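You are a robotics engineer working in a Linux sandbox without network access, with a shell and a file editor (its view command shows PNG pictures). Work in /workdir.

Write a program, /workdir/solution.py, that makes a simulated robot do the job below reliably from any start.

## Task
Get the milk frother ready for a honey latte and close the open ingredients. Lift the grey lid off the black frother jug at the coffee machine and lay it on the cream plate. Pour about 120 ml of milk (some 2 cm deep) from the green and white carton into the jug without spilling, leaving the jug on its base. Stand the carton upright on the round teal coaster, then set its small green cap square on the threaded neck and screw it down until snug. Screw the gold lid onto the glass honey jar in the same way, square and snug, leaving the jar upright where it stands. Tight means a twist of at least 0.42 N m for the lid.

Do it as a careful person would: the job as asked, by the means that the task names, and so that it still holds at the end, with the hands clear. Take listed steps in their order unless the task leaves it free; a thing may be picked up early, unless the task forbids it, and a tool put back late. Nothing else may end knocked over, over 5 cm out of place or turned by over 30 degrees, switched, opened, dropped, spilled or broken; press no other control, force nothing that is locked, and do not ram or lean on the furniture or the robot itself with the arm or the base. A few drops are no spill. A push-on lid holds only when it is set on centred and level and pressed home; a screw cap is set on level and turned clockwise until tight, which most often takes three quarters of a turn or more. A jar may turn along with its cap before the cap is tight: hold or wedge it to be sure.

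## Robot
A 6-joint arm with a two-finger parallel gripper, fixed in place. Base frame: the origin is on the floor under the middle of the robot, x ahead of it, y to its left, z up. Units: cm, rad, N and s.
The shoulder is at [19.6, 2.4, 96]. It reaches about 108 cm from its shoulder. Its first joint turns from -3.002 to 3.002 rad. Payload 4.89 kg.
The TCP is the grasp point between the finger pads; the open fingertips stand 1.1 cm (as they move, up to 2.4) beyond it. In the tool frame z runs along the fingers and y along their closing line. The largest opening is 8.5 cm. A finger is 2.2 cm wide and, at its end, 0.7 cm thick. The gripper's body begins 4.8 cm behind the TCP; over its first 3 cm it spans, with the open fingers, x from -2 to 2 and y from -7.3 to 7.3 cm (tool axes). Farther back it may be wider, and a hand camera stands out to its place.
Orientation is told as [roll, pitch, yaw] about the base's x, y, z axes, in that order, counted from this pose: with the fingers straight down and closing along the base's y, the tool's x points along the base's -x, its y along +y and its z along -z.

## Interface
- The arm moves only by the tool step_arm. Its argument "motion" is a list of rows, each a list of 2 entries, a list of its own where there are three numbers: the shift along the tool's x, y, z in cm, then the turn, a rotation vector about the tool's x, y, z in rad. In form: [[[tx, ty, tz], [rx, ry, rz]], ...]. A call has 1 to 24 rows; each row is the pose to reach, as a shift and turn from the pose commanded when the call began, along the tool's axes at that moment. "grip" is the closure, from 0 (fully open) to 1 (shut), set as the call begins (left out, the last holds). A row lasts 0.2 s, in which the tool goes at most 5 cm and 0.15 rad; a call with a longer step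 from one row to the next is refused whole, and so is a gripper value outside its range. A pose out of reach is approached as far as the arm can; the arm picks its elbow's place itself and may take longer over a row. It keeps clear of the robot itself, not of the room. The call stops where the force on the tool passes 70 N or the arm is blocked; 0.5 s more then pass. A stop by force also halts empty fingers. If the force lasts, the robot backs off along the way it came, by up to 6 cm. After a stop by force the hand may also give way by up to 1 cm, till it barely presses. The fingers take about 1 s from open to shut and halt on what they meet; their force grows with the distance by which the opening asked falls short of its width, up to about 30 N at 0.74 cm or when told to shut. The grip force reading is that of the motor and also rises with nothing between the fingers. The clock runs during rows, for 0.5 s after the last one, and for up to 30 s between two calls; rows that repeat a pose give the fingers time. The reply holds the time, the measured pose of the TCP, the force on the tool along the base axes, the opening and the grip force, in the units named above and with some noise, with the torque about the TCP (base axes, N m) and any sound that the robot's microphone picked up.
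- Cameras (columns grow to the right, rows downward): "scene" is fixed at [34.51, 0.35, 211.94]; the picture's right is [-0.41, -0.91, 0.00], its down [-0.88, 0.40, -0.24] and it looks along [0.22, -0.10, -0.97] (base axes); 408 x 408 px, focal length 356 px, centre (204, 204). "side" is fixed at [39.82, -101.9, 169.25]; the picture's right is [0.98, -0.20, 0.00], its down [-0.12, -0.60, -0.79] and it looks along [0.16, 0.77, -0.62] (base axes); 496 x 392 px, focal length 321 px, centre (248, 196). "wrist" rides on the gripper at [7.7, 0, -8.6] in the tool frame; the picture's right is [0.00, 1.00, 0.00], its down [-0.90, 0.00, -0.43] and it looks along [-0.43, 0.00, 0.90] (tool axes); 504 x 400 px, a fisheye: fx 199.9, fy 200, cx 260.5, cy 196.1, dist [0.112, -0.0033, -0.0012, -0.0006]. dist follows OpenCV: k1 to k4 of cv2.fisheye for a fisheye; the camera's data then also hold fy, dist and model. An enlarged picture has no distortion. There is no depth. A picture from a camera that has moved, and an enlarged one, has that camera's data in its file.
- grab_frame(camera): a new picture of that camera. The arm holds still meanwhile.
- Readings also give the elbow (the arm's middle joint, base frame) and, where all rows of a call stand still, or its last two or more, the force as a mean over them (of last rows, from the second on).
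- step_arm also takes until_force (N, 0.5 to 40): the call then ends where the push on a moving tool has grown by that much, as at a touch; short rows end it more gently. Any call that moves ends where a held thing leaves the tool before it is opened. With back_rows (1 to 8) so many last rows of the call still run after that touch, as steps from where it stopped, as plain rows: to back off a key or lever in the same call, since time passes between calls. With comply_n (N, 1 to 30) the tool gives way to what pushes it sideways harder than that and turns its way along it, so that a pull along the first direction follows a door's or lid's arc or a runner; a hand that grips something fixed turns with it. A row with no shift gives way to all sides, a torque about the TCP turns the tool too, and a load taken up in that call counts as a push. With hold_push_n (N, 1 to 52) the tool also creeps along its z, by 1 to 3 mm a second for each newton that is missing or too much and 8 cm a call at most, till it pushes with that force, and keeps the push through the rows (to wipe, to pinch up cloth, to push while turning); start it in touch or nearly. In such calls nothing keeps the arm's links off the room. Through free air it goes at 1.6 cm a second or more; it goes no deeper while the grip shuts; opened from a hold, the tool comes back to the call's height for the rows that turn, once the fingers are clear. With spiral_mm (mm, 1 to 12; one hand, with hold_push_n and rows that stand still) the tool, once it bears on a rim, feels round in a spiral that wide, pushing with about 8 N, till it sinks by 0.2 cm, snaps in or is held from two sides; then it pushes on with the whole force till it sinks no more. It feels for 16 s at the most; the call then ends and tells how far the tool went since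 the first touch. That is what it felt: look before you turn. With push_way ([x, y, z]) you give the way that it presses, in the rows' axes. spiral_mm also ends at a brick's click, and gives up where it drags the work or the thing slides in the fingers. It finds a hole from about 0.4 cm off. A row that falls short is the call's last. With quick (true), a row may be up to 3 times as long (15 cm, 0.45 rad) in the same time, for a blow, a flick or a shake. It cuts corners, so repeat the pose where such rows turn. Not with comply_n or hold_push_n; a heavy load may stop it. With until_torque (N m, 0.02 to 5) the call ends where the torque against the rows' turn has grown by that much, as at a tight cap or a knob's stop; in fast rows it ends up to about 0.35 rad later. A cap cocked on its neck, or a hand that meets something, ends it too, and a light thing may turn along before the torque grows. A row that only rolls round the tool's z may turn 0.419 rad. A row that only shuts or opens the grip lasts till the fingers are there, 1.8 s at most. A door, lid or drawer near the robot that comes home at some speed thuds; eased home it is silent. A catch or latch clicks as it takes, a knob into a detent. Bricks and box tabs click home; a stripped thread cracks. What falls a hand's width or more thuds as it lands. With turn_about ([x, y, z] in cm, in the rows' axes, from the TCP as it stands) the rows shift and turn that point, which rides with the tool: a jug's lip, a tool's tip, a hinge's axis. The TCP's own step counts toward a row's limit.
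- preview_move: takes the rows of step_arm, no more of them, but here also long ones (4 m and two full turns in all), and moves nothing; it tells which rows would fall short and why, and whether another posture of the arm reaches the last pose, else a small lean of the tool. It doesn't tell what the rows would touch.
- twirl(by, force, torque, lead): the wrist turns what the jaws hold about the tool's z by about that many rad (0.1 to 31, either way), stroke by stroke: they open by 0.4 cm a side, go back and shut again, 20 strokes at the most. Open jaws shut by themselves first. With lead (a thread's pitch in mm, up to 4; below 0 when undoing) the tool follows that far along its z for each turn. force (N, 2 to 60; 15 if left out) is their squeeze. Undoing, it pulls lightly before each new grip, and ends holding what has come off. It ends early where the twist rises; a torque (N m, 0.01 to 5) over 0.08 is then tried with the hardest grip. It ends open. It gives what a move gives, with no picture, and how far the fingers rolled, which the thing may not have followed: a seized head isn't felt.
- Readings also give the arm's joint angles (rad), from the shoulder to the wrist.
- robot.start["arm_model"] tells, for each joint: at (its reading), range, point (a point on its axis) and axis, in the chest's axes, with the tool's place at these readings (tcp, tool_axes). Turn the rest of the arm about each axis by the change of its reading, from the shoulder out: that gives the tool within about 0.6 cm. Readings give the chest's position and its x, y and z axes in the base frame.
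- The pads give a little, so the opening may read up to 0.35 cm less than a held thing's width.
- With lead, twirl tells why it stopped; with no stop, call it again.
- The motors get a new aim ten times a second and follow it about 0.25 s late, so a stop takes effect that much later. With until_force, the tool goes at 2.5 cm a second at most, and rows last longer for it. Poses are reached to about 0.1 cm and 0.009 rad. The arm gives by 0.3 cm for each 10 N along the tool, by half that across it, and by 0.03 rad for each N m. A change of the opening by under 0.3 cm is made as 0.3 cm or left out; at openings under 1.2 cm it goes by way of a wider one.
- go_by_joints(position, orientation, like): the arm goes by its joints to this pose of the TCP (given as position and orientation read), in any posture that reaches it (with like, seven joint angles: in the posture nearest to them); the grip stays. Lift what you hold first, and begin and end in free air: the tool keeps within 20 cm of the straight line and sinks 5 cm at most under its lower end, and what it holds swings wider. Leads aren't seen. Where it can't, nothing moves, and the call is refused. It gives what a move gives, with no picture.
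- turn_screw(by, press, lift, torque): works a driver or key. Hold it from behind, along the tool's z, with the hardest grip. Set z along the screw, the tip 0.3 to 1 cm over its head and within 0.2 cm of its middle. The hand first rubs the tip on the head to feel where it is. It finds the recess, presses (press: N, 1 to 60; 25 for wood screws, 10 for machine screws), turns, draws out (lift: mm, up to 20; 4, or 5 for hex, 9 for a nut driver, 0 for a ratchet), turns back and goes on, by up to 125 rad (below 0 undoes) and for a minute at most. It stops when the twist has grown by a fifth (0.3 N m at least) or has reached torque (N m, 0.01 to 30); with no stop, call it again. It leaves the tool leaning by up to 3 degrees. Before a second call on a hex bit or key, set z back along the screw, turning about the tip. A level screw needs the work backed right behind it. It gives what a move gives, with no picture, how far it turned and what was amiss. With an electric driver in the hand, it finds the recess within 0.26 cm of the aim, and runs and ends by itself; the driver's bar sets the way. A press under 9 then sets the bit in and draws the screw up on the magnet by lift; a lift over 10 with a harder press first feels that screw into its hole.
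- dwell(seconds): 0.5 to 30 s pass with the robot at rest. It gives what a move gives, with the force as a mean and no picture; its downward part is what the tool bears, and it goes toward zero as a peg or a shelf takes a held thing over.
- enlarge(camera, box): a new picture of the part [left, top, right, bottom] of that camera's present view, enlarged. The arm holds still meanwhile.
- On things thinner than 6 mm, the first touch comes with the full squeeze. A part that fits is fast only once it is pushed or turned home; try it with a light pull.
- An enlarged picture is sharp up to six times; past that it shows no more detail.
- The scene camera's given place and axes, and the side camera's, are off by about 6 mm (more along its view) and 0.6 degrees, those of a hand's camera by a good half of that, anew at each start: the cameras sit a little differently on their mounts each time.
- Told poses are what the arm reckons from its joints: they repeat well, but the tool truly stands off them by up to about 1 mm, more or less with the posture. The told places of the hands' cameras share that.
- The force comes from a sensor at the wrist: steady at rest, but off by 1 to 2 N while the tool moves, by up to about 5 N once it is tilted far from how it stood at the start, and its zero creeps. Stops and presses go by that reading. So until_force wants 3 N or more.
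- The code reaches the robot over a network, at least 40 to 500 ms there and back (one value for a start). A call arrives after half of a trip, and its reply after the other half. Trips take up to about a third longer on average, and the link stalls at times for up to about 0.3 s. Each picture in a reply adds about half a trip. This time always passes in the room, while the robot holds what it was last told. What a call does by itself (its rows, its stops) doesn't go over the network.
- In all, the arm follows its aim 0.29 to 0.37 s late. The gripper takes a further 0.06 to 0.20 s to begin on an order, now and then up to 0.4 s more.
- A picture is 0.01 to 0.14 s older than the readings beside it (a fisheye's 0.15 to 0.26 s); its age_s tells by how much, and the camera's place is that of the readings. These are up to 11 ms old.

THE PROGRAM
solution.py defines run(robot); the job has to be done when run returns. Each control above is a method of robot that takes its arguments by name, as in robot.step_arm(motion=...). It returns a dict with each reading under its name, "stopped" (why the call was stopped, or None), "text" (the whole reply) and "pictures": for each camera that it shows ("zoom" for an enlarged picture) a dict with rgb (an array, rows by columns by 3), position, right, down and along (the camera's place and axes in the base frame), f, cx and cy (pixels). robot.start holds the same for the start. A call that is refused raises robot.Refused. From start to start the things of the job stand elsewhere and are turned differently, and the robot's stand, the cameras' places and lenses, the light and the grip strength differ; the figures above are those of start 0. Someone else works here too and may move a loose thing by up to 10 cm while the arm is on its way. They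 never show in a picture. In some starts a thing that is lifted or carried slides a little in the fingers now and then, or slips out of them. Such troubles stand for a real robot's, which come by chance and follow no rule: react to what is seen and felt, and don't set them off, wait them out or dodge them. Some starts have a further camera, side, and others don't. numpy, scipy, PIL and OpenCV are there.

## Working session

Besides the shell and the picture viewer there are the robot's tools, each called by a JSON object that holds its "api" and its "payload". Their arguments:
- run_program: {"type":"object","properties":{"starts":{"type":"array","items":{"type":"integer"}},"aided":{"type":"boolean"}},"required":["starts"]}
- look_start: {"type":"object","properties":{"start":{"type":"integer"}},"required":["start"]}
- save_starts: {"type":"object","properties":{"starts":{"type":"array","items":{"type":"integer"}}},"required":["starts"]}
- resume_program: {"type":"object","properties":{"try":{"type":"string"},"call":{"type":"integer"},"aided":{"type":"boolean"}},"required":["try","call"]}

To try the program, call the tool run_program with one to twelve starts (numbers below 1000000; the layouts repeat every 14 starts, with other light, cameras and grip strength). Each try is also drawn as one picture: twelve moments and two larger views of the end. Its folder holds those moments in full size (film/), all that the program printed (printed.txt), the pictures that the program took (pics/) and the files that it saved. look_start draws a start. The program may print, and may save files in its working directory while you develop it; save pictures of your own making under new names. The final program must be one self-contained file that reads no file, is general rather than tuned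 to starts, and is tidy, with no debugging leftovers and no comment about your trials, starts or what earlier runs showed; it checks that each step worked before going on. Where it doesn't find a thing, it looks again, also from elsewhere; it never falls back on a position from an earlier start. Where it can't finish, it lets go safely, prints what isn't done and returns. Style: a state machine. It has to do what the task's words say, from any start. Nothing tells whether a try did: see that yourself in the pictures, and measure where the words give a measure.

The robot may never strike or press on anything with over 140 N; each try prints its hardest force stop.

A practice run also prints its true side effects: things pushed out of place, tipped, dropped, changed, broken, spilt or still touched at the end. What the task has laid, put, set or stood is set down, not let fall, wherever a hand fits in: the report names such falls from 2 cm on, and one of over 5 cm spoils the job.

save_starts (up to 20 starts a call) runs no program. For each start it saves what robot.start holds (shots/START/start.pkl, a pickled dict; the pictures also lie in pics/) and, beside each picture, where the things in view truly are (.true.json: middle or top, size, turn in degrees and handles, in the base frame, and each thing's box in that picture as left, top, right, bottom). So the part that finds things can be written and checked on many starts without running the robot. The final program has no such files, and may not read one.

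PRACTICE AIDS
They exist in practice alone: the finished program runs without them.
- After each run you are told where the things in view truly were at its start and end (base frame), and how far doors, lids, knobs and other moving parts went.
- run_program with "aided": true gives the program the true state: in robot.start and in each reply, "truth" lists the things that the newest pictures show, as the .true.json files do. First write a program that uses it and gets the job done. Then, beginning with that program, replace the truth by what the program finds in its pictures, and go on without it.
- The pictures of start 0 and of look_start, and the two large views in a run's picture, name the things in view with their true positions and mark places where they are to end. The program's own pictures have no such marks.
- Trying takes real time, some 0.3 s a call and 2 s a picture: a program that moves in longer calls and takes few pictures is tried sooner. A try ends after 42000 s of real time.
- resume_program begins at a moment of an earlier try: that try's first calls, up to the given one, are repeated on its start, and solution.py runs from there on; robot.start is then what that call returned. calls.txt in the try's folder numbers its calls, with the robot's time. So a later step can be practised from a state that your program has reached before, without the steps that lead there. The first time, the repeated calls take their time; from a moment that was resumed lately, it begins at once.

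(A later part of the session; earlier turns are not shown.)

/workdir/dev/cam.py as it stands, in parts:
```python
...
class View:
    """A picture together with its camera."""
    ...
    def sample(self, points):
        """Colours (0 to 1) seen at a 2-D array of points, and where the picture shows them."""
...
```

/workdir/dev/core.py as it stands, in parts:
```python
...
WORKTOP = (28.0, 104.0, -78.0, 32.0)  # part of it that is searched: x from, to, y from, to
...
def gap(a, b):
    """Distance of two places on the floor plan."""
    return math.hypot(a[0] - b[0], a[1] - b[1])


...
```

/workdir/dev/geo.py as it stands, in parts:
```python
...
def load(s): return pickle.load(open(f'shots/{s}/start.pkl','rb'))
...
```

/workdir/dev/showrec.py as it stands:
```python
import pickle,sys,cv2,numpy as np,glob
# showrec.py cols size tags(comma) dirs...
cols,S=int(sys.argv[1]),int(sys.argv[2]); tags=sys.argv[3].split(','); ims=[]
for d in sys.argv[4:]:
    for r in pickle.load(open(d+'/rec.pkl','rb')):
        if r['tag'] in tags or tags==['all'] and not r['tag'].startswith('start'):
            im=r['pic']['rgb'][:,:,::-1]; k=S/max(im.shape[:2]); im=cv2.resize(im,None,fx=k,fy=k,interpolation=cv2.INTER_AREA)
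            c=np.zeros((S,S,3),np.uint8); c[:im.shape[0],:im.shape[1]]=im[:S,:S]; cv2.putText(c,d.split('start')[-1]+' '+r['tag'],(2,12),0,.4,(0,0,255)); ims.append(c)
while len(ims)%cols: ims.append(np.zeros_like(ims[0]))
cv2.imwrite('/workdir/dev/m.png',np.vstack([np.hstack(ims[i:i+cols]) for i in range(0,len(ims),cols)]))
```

View /workdir/dev/m.png

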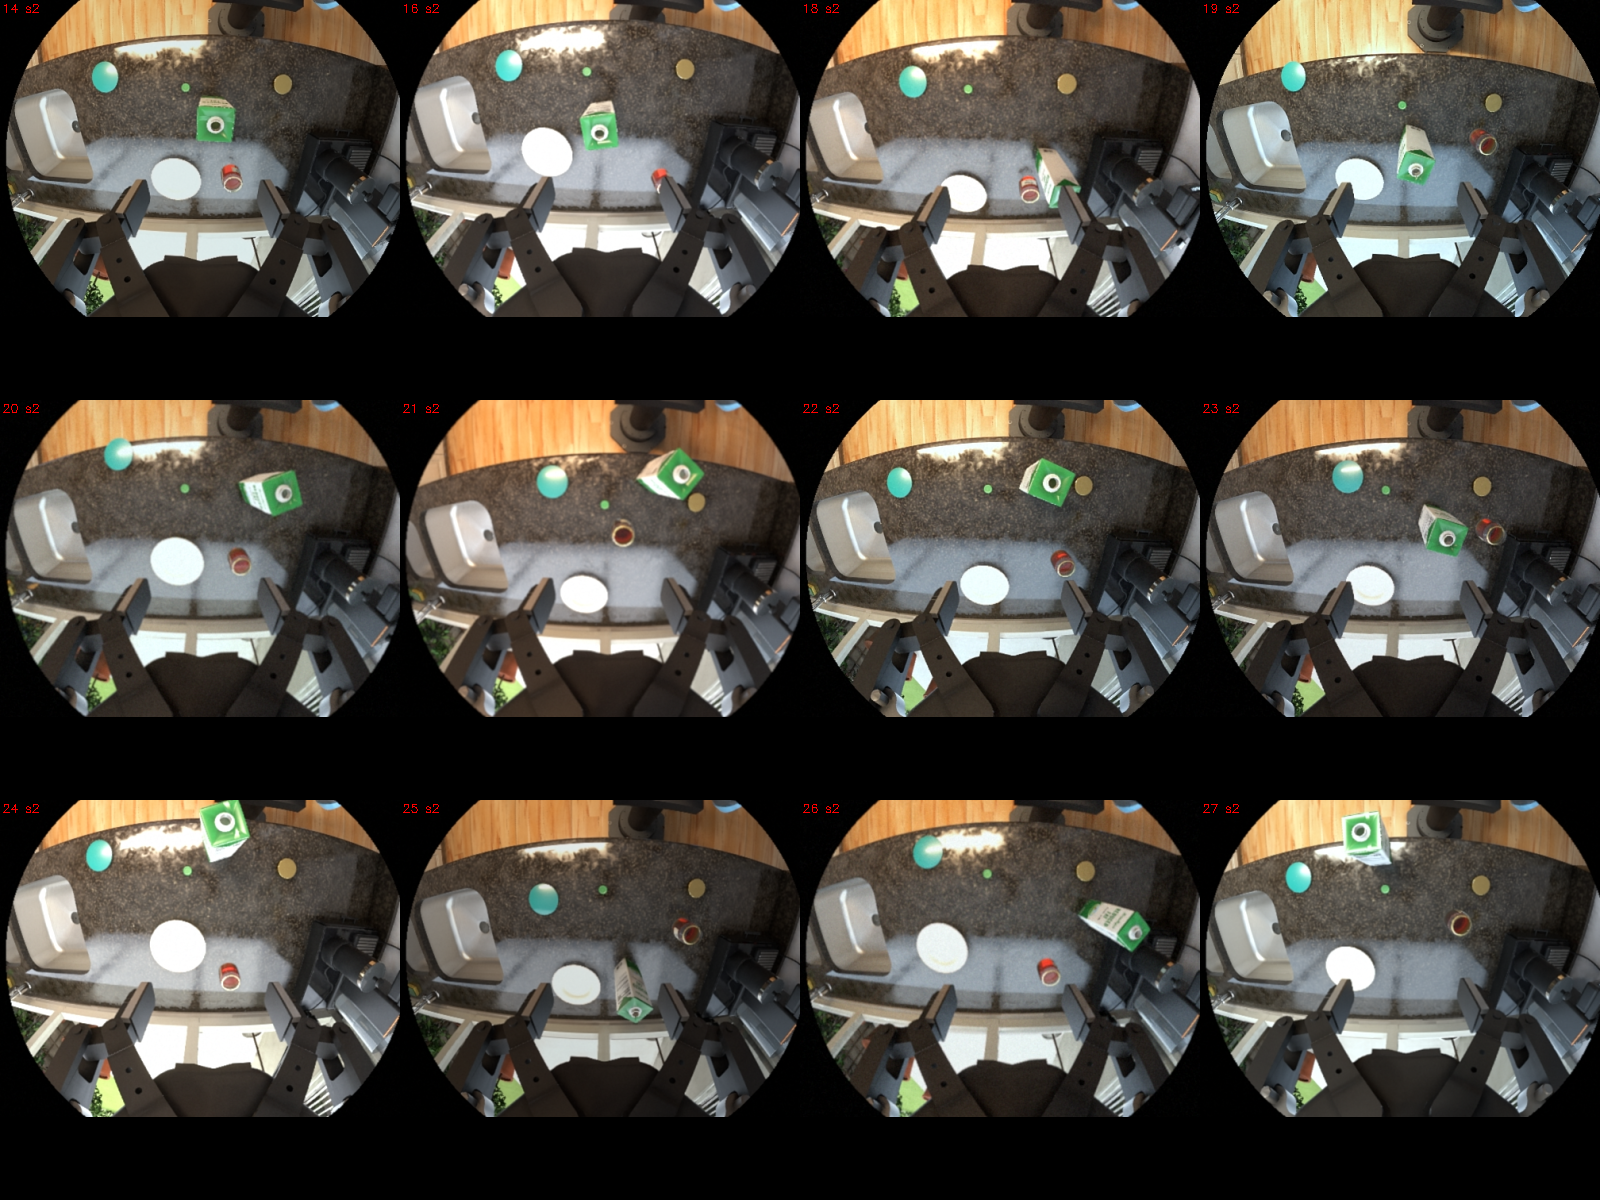

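```bash
cd /workdir
cat > dev/vis.py <<'E'
def greenness(rgb):
    return (rgb[..., 1] - np.maximum(rgb[..., 0], rgb[..., 2])) / (rgb[..., 1] + 0.08)


def tealness(rgb):
    return (np.minimum(rgb[..., 1], rgb[..., 2]) - rgb[..., 0]) / (rgb.max(axis=-1) + 0.08)


def goldness(rgb):
    red, green, blue = np.moveaxis(rgb, -1, 0)
    return (green - blue - 1.5 * np.maximum(abs(red - 1.12 * green) - 0.12 * green, 0)) / (red + 0.08)


def redness(rgb):
    return (rgb[..., 0] - rgb[..., 1:].max(axis=-1)) / (rgb[..., 0] + 0.08)


def whiteness(rgb):
    return rgb.min(axis=-1)


def lightness(rgb):
    return np.log(rgb.mean(axis=-1) + 0.05)


def ramp(value, low, high):
    return np.clip((value - low) / (high - low), 0, 1)


class Plan:
    """A level patch of the room, as a grid on which pictures are laid."""

    def __init__(self, bounds, height, cell):
        self.cell = cell
        x, y = np.meshgrid(np.arange(bounds[0], bounds[1], cell), np.arange(bounds[2], bounds[3], cell),
                           indexing="ij")
        self.points = np.dstack([x, y, np.full(x.shape, height)])

    def offsets(self, reach):
        span = np.arange(-math.ceil(reach / self.cell), math.ceil(reach / self.cell) + 1) * self.cell
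        return np.meshgrid(span, span, indexing="ij")

    def ring_mean(self, values, inner, outer):
        radius = np.hypot(*self.offsets(outer))
        ring = ((radius >= inner) & (radius <= outer)).astype(np.float32)
        return cv2.filter2D(values.astype(np.float32), -1, ring / ring.sum(), borderType=cv2.BORDER_REPLICATE)

    def circle_score(self, values, radius, faint):
        """How well the edges run along a circle of this radius round each cell (0 to 1)."""
        smooth = ndimage.gaussian_filter(values, 0.8)
        edge = np.gradient(smooth, axis=0) + 1j * np.gradient(smooth, axis=1)
        way = edge ** 2 / (abs(edge) ** 2 + faint ** 2)
        x, y = self.offsets(radius + 3 * self.cell)
        ring = np.exp(-((np.hypot(x, y) - radius) / self.cell) ** 2)
        wanted = np.exp(2j * np.arctan2(y, x)) * ring / ring.sum()
        return sum(cv2.filter2D(part(way).astype(np.float32), -1, part(wanted).astype(np.float32),
                                borderType=cv2.BORDER_CONSTANT) for part in (np.real, np.imag))

    def peaks(self, score, least, count=3):
        """The best separate places of a score, as (point, score)."""
        found = []
        score = score.copy()
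        while len(found) < count and score.max() > least:
            cell = np.unravel_index(score.argmax(), score.shape)
            found.append((self.points[cell].copy(), float(score[cell])))
            score[np.linalg.norm(self.points - self.points[cell], axis=2) < 4] = -1
        return found


def disc_score(cue, low, high, radius):
    """Score of a plain disc that stands out from what lies round it."""
    def score(plan, rgb):
        like = ramp(cue(rgb), low, high)
        return plan.ring_mean(like, 0, 0.9 * radius) - plan.ring_mean(like, 1.1 * radius + 0.5, 1.3 * radius + 1.5)
    return score


def plate_score(plan, rgb):
    white = whiteness(rgb)
    like = ramp(white / max(np.percentile(white, 98), 0.6), 0.7, 0.9)
    contrast = plan.ring_mean(like, 6.5, 9.0) - plan.ring_mean(like, 10.0, 11.5)
    return 0.5 * contrast + 0.7 * plan.circle_score(lightness(rgb), 9.5, 0.04)


def carton_score(plan, rgb):
    green = ramp(greenness(rgb), 0.05, 0.2)
    return np.minimum(plan.ring_mean(green, 2.2, 3.2), 1 - plan.ring_mean(green, 0, 1.5)) \
        - 0.7 * plan.ring_mean(green, 5.2, 6.2)


def jar_score(plan, rgb):
    honey = plan.ring_mean(ramp(redness(rgb), 0.1, 0.35), 0, 2.2)
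    collar = np.minimum(rgb[..., 0], rgb[..., 1])
    ring = ramp(plan.ring_mean(collar, 2.45, 2.95) - plan.ring_mean(collar, 1.5, 2.2), 0, 0.3)
    return np.sqrt(np.maximum(honey, 0) * ring)


def jug_score(plan, rgb):
    dark = 1 - ramp(plan.ring_mean(rgb.max(axis=-1), 0, 4.0), 0.6, 0.85)
    return 1.5 * plan.circle_score(lightness(rgb), 4.55, 0.025) * dark


E
cat > dev/t3.py <<'E'
for f in ('core','cam','vis'): exec(open(f'dev/{f}.py').read())
import pickle,glob,sys
DIRS=sorted(glob.glob('runs/011_start*')+glob.glob('runs/012_start*'))
K={'plate':('side plate',93.8,0.5,plate_score),'coaster':('coaster',92.3,0.4,disc_score(tealness,0.1,0.3,5)),'carton':('milk carton',113.4,0.3,carton_score),
'jar':('preserve jar',100.2,0.25,jar_score),'gold':('gold',93,0.3,disc_score(goldness,0.15,0.3,3.05)),'cap':('cap',92.4,0.25,disc_score(greenness,0.08,0.22,1.35)),'jug':('frother lid',116.9,0.25,jug_score)}
for name,(key,z,cell,fn) in K.items():
    if len(sys.argv)>1 and name not in sys.argv[1:]: continue
    out=[];tm=0
    for D in DIRS:
        rec=pickle.load(open(D+'/rec.pkl','rb')); R={r['tag']:r for r in rec}; T=np.array(rec[-1]['truth'][key]['centre'])
        t=time.time(); plan=Plan(WORKTOP,z,cell); S=[]
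        for tag in ('s1','s2','s3','s4'):
            rgb,shown=View(R[tag]['pic']).sample(plan.points); rgb[~shown]=0.25; S.append(fn(plan,rgb)*shown)
        S=np.sort(S,axis=0); s=(S[-1]+S[-2])/2
        pk=plan.peaks(s,0.0); tm+=time.time()-t
        good=[p for p in pk if gap(p[0],T)<2.5]; bad=[p for p in pk if gap(p[0],T)>=2.5]
        out.append('%.2f/%.2f(%.1f)'%(good[0][1] if good else 0,bad[0][1] if bad else 0,gap(good[0][0],T) if good else 9))
    print(name,'%.1fs'%(tm/len(DIRS)),' '.join(out))
E
python3 dev/t3.py
```

```text
plate 0.1s 1.13/0.38(0.6) 1.12/0.33(0.4) 1.11/0.30(0.4) 1.06/0.27(0.8) 1.03/0.38(1.1) 1.01/0.37(0.2) 1.13/0.29(0.1) 1.12/0.40(0.7) 1.12/0.33(0.7) 1.07/0.35(0.4) 1.02/0.24(0.4) 1.15/0.35(0.2) 1.13/0.28(0.4) 1.13/0.32(0.2)
coaster 0.1s 0.90/0.35(0.3) 0.92/0.35(0.2) 0.89/0.39(0.6) 0.89/0.38(0.5) 0.84/0.38(1.6) 0.95/0.35(0.7) 0.80/0.34(1.0) 0.78/0.37(1.1) 0.92/0.37(0.8) 0.83/0.37(1.1) 0.90/0.36(0.6) 0.92/0.34(0.8) 0.77/0.35(1.1) 0.95/0.38(1.3)
carton 0.1s 0.96/0.30(0.3) 0.89/0.32(0.5) 0.94/0.34(0.2) 0.98/0.29(0.3) 0.88/0.27(0.7) 0.94/0.33(0.3) 0.97/0.32(0.4) 0.97/0.31(0.7) 0.91/0.29(0.1) 0.97/0.30(0.0) 0.93/0.29(0.8) 0.87/0.28(0.2) 0.93/0.31(0.7) 0.86/0.29(0.2)
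jar 0.2s 0.80/0.30(0.6) 0.97/0.39(0.7) 0.75/0.50(0.8) 0.78/0.52(0.6) 0.76/0.37(0.4) 0.96/0.28(0.2) 0.88/0.35(0.3) 0.99/0.40(0.4) 0.93/0.41(0.5) 0.96/0.45(0.2) 0.88/0.63(0.3) 0.97/0.43(0.1) 0.87/0.56(0.5) 0.95/0.30(0.6)
gold 0.1s 0.84/0.27(0.2) 0.93/0.11(0.3) 0.96/0.43(0.3) 0.88/0.29(0.3) 0.93/0.44(0.4) 0.94/0.34(0.3) 0.96/0.27(0.3) 0.87/0.25(0.1) 0.95/0.34(0.1) 0.93/0.10(0.3) 0.94/0.27(0.3) 0.91/0.12(0.1) 0.95/0.15(0.4) 0.94/0.30(0.5)
cap 0.1s 0.99/0.59(0.6) 1.00/0.75(0.5) 1.00/0.39(0.4) 0.98/0.77(0.4) 1.00/0.68(0.8) 1.00/0.58(0.6) 1.00/0.72(0.5) 1.00/0.71(0.6) 0.99/0.64(0.2) 1.00/0.48(0.2) 1.00/0.42(0.7) 1.00/0.67(0.2) 1.00/0.61(0.6) 1.00/0.63(0.5)
jug 0.2s 0.65/0.58(0.3) 0.88/0.52(0.3) 0.72/0.61(0.5) 1.07/0.57(0.2) 0.77/0.57(0.5) 0.61/0.65(0.1) 0.78/0.57(0.3) 0.66/0.57(0.1) 0.81/0.52(0.3) 0.74/0.55(0.3) 0.98/0.52(0.3) 0.94/0.55(0.6) 0.94/0.52(0.6) 0.74/0.52(0.2)
```

```bash
cd /workdir; python3 dev/showrec.py 8 200 jug1_z,neck1_z,gold_lo_z,jar_lo_z,cap_lo_z runs/012_start{14,18,19,21,23,25,26}
```

```text
(no output)
```

View /workdir/dev/m.png

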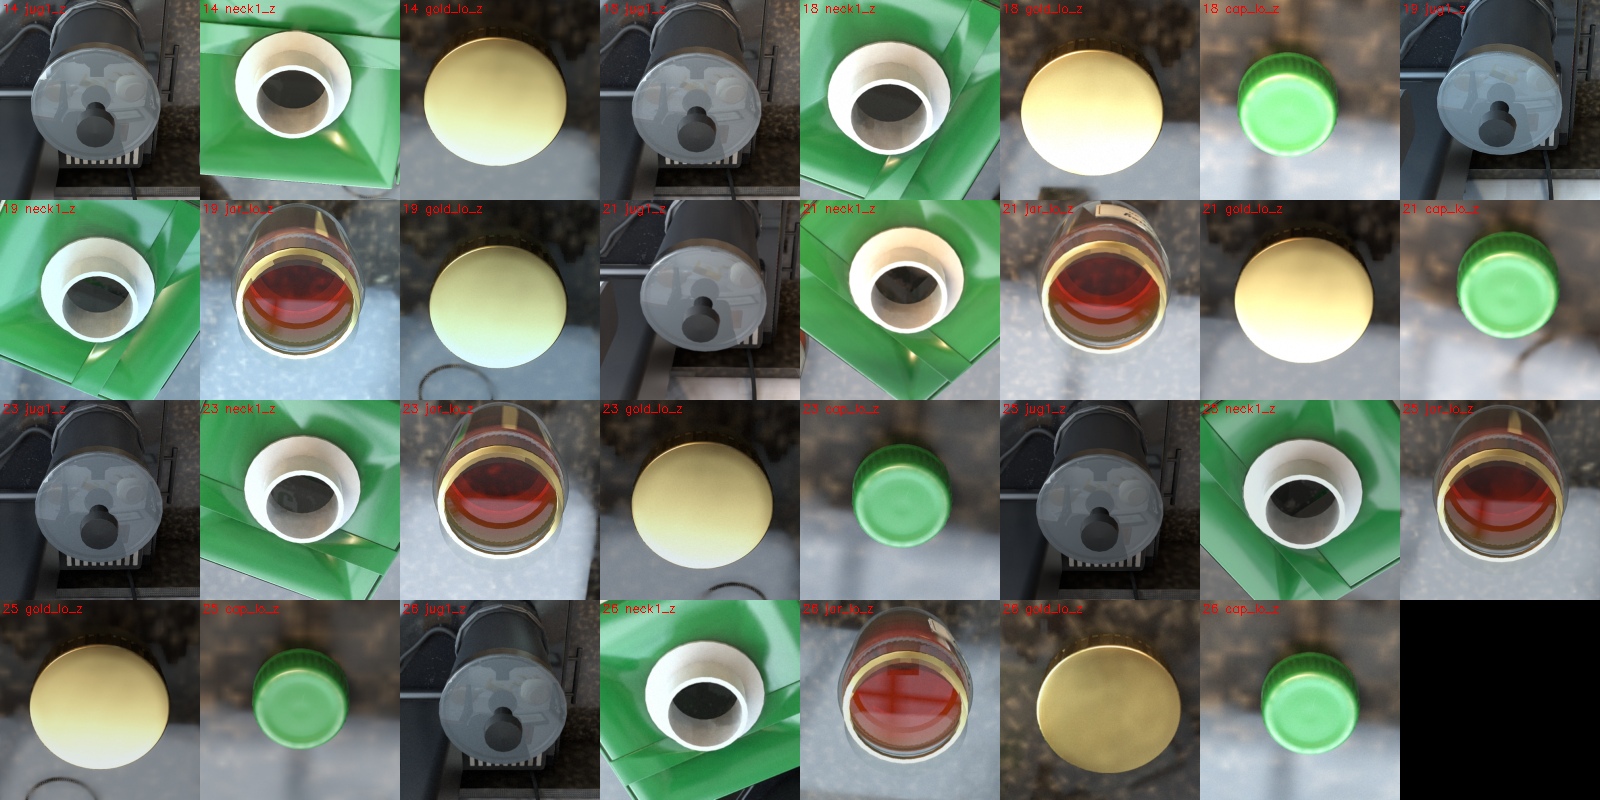

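```bash
cd /workdir; ls; wc -l dev/*.py
```

```text
dev
pics
runs
shots
solution.py
start0
   39 dev/cam.py
   47 dev/collect.py
  242 dev/core.py
   29 dev/e1.py
   29 dev/e2.py
   28 dev/e3.py
   35 dev/e4.py
   30 dev/e5.py
   18 dev/e6.py
   21 dev/e7.py
   14 dev/e8.py
    8 dev/e9.py
   18 dev/geo.py
   74 dev/lib0.py
   11 dev/mont.py
   12 dev/pourlib.py
   10 dev/showrec.py
   15 dev/t1.py
    3 dev/t2.py
   18 dev/t3.py
   11 dev/tile.py
  102 dev/vis.py
  814 total
```

```bash
cd /workdir; cat dev/core.py
```

```text
import math
import time

import cv2
import numpy as np
from scipy import ndimage, optimize
from scipy.spatial.transform import Rotation

# ---------------------------------------------------------------- sizes (cm)

COUNTER = 91.5                       # height of the worktop
WORKTOP = (28.0, 104.0, -78.0, 32.0)  # part of it that is searched: x from, to, y from, to

JUG_RIM, JUG_FLOOR, JUG_R, JUG_BORE = 116.8, 104.8, 4.5, 4.25
KNOB_TOP, KNOB_WIDTH = 119.9, 2.6
CARTON_HALF, CARTON_BODY, CARTON_HEIGHT, SPOUT_R = 3.45, 21.7, 23.3, 1.0
COASTER_HEIGHT = 0.8
JAR_R, JAR_HEIGHT = 3.6, 9.8

TRAVEL = 124.0                       # TCP height that clears everything loose on the worktop
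UP = np.array([0.0, 0.0, 1.0])
DOWNWARD = math.pi / 2               # pitch of a hand that points straight down


class Trouble(Exception):
    """A step did not work out; the state machine decides what to do about it."""


# ---------------------------------------------------------------- geometry

def turn(vector):
    return Rotation.from_rotvec(vector).as_matrix()


def heading(azimuth):
    return np.array([math.cos(azimuth), math.sin(azimuth), 0.0])


def hand(azimuth, pitch=DOWNWARD):
    """Tool axes of a hand that faces `azimuth` and points `pitch` below the horizontal."""
    return turn([0, 0, azimuth]) @ turn([0, pitch - DOWNWARD, 0]) @ np.diag([-1.0, 1.0, -1.0])


def at(xy, z):
    return np.array([xy[0], xy[1], z], float)


def gap(a, b):
    """Distance of two places on the floor plan."""
    return math.hypot(a[0] - b[0], a[1] - b[1])


def wrap(angle, period=2 * math.pi):
    return (angle + period / 2) % period - period / 2


def tip_reach(opening):
    """How far the fingertips stand beyond the TCP: they swing on 5.7 cm links."""
    return math.sqrt(5.7 ** 2 - (opening / 2 - 0.55) ** 2) - 3.24


def closure(opening):
    return min(1.0, max(0.0, 1 - opening / 8.52))


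# ---------------------------------------------------------------- the arm's shape

SHOULDER = np.array([6.0, 0.0, 96.0])
JOINT_LOW = np.array([-2.9, -1.6, 0.2, -1.1, 0.3, -2.98])
JOINT_HIGH = np.array([2.9, 1.9, 2.78, 4.7, 2.84, 2.98])
HAND_BALLS = np.array([             # x, y, z, radius in the tool frame, without the fingers
    [0, 0, -6.9, 2.2], [0, 0, -12, 4.0], [0, 0, -16, 4.0], [0, 0, -20, 4.0], [0, 0, -24.2, 5.2],
    [8.0, 0, -9.9, 2.1], [5.0, 0, -11.2, 1.2], [-4.3, 0, -10.2, 2.7]])


def solve_arm(position, axes):
    """Joint angles and link balls (x, y, z, radius) for a tool pose, or None if out of reach."""
    wrist = position - 24.2 * axes[:, 2] - SHOULDER
    spread = math.hypot(wrist[0], wrist[1])
    if spread < 17:
        return None
    q1 = math.atan2(wrist[1], wrist[0]) - math.asin(13.4 / spread)
    out, across = heading(q1), heading(q1 + math.pi / 2)
    link = np.cross(axes[:, 2], across)
    link /= np.linalg.norm(link) + 1e-9
    hub = wrist - 10.0 * link - 12.7 * across
    ahead, above = hub @ out, hub[2]
    bend = (ahead ** 2 + above ** 2 - 42.5 ** 2 - 39.2 ** 2) / (2 * 42.5 * 39.2)
    if abs(bend) > 1:
        return None
    q3 = math.acos(bend)
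    q2 = math.atan2(ahead, above) - math.atan2(39.2 * math.sin(q3), 42.5 + 39.2 * bend)
    q4 = q2 + q3 - math.atan2(-link[2], link @ out)
    q5 = math.acos(np.clip(axes[:, 2] @ across, -1, 1))
    q6 = math.atan2(-axes[:, 0] @ np.cross(axes[:, 2], link), -axes[:, 0] @ link)
    elbow = 42.5 * (math.sin(q2) * out + math.cos(q2) * UP) + 0.7 * across
    corner = wrist - 10.0 * link
    balls = [np.r_[SHOULDER + hub + (elbow - hub) * k, 5.0] for k in (0, 0.2, 0.4, 0.6, 0.8, 1)]
    balls += [np.r_[SHOULDER + p, 5.2] for p in (corner, (corner + hub) / 2, (corner + wrist) / 2)]
    return np.array([q1, q2, q3, q4, q5, q6]), np.array(balls)


def hand_balls(position, axes, opening):
    half = opening / 2
    fingers = [[0, side * y, z, r] for side in (-1, 1)
               for y, z, r in ((half + 0.4, 0.4, 1.3), (half + 1.3, -2.8, 2.0), (5.3, -7.0, 2.2))]
    balls = np.vstack([HAND_BALLS, fingers])
    return np.c_[position + balls[:, :3] @ axes.T, balls[:, 3]]


class Obstacles:
    """Upright cylinders (x, y, radius, top) and boxes (low corner, high corner)."""

    def __init__(self, posts, boxes):
        self.posts = np.array(posts, float).reshape(-1, 4)
        self.boxes = np.array(boxes, float).reshape(-1, 2, 3)

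    def distance(self, balls):
        centre, radius = balls[:, None, :3], balls[:, 3:]
        outside = np.maximum(self.boxes[:, 0] - centre, centre - self.boxes[:, 1])
        beside = np.linalg.norm(centre[..., :2] - self.posts[:, :2], axis=2) - self.posts[:, 2]
        over = centre[..., 2] - self.posts[:, 3]
        to_boxes = np.linalg.norm(np.maximum(outside, 0), axis=2)
        to_posts = np.hypot(np.maximum(beside, 0), np.maximum(over, 0))
        return float((np.hstack([to_boxes, to_posts]) - radius).min())

    def room(self, poses, opening=8.5):
        """Least free room round hand and arm along the poses; very negative if one is out of reach."""
        least = 99.0
        for position, axes in poses:
            solved = solve_arm(position, axes)
            if solved is None or np.any(solved[0] < JOINT_LOW) or np.any(solved[0] > JOINT_HIGH):
                return -99.0
            links = solved[1]
            least = min(least, (links[:, 2] - links[:, 3]).min() - COUNTER,
                        self.distance(np.vstack([links, hand_balls(position, axes, opening)])))
        return least


def coffee_corner(jug):
    """Boxes round the drawer stand, coffee machine, wall and shelf, which stand about the jug."""
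    x, y = jug[:2]
    return [[[x - 11.5, y - 6.5, COUNTER], [x + 28, y + 24, 99.5]],
            [[x - 6.0, y + 8.5, COUNTER], [x + 27, y + 24, 131.5]],
            [[x - 40, y + 22.5, 0], [x + 40, y + 60, 250]],
            [[x - 33, y + 6.3, 155], [x + 30, y + 24, 180]],
            [[x + 32, y - 150, 0], [x + 60, y + 24, 250]]]


# ---------------------------------------------------------------- moving

class Arm:
    """Moves given as poses in the base frame; keeps the latest readings."""

    def __init__(self, robot):
        self.robot = robot
        self.note(robot.start)

    def note(self, reply):
        self.reply = reply
        self.position = np.array(reply["position"], float)
        self.axes = Rotation.from_euler("xyz", reply["orientation"]).as_matrix() @ hand(0)
        self.joints = np.delete(np.array(reply["joint angles"], float), 2)
        self.opening = reply["width"]
        return reply

    @property
    def azimuth(self):
        """Where the hand faces, counted through whole turns as the last joint has made them."""
        rough = self.joints[0] - self.joints[5]
        return rough + wrap(math.atan2(-self.axes[0, 1], self.axes[1, 1]) - rough)

    @property
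    def pitch(self):
        return math.atan2(-self.axes[2, 2], self.axes[:, 2] @ heading(self.azimuth))

    def rows(self, poses):
        return [[(self.axes.T @ (position - self.position)).tolist(),
                 Rotation.from_matrix(self.axes.T @ axes).as_rotvec().tolist()]
                for position, axes in poses]

    def step(self, motion, **options):
        return self.note(self.robot.step_arm(motion=motion, **options))

    def follow(self, poses, **options):
        """Go through the poses, one a row; a stop on the way is trouble."""
        while poses:
            count = len(poses) if len(poses) <= 20 else min(20, len(poses) - 4)
            reply = self.step(self.rows(poses[:count]), **options)
            if reply["stopped"]:
                raise Trouble("the arm was stopped: " + reply["stopped"])
            poses = poses[count:]

    @staticmethod
    def line(start, end, stride=4.0, swing=0.125):
        """Poses from one (position, azimuth, pitch) to another, easing in and out."""
        shift = end[0] - start[0]
        rows = max(np.linalg.norm(shift) / stride, math.hypot(end[1] - start[1], end[2] - start[2]) / swing)
        count = math.ceil(rows) + 2
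        speed = np.minimum(np.minimum(np.arange(1, count + 1), np.arange(count, 0, -1)), 2.0)
        return [(start[0] + k * shift, hand(start[1] + k * (end[1] - start[1]), start[2] + k * (end[2] - start[2])))
                for k in np.cumsum(speed) / speed.sum()]

    @property
    def stance(self):
        return self.position, self.azimuth, self.pitch

    def go(self, position, azimuth=None, pitch=None, stride=4.0, swing=0.125, **options):
        end = (np.array(position, float), self.azimuth if azimuth is None else azimuth,
               self.pitch if pitch is None else pitch)
        poses = self.line(self.stance, end, stride, swing)
        self.follow(poses + poses[-1:], **options)

    def settle(self, position, azimuth, pitch=DOWNWARD, **options):
        """Go to a pose and take out what error is left."""
        self.go(position, azimuth, pitch, **options)
        for _ in range(2):
            if np.linalg.norm(self.position - position) > 0.04:
                self.follow([(np.array(position, float), hand(azimuth, pitch))] * 2)

    def roll(self, angle):
        """Turn the hand about its own axis."""
        count = math.ceil(abs(angle) / 0.35) + 1
        reply = self.step([[[0, 0, 0], [0, 0, angle * min(1, (k + 1) / count)]] for k in range(count + 1)])
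        if reply["stopped"]:
            raise Trouble("the arm was stopped: " + reply["stopped"])

    def feel(self, shift, force, stride=0.3):
        """Creep along a shift until something pushes back; tells whether it did."""
        shift = np.array(shift, float)
        count = min(24, max(2, math.ceil(np.linalg.norm(shift) / stride)))
        poses = [(self.position + shift * (k + 1) / count, self.axes) for k in range(count)]
        return bool(self.step(self.rows(poses), until_force=force)["stopped"])

    def grip(self, opening):
        self.step([[[0, 0, 0], [0, 0, 0]]] * 2, grip=closure(opening))

    def weigh(self, seconds=0.5):
        """Mean upward force on the tool while the arm rests."""
        return self.note(self.robot.dwell(seconds=seconds))["mean force"][2]
```

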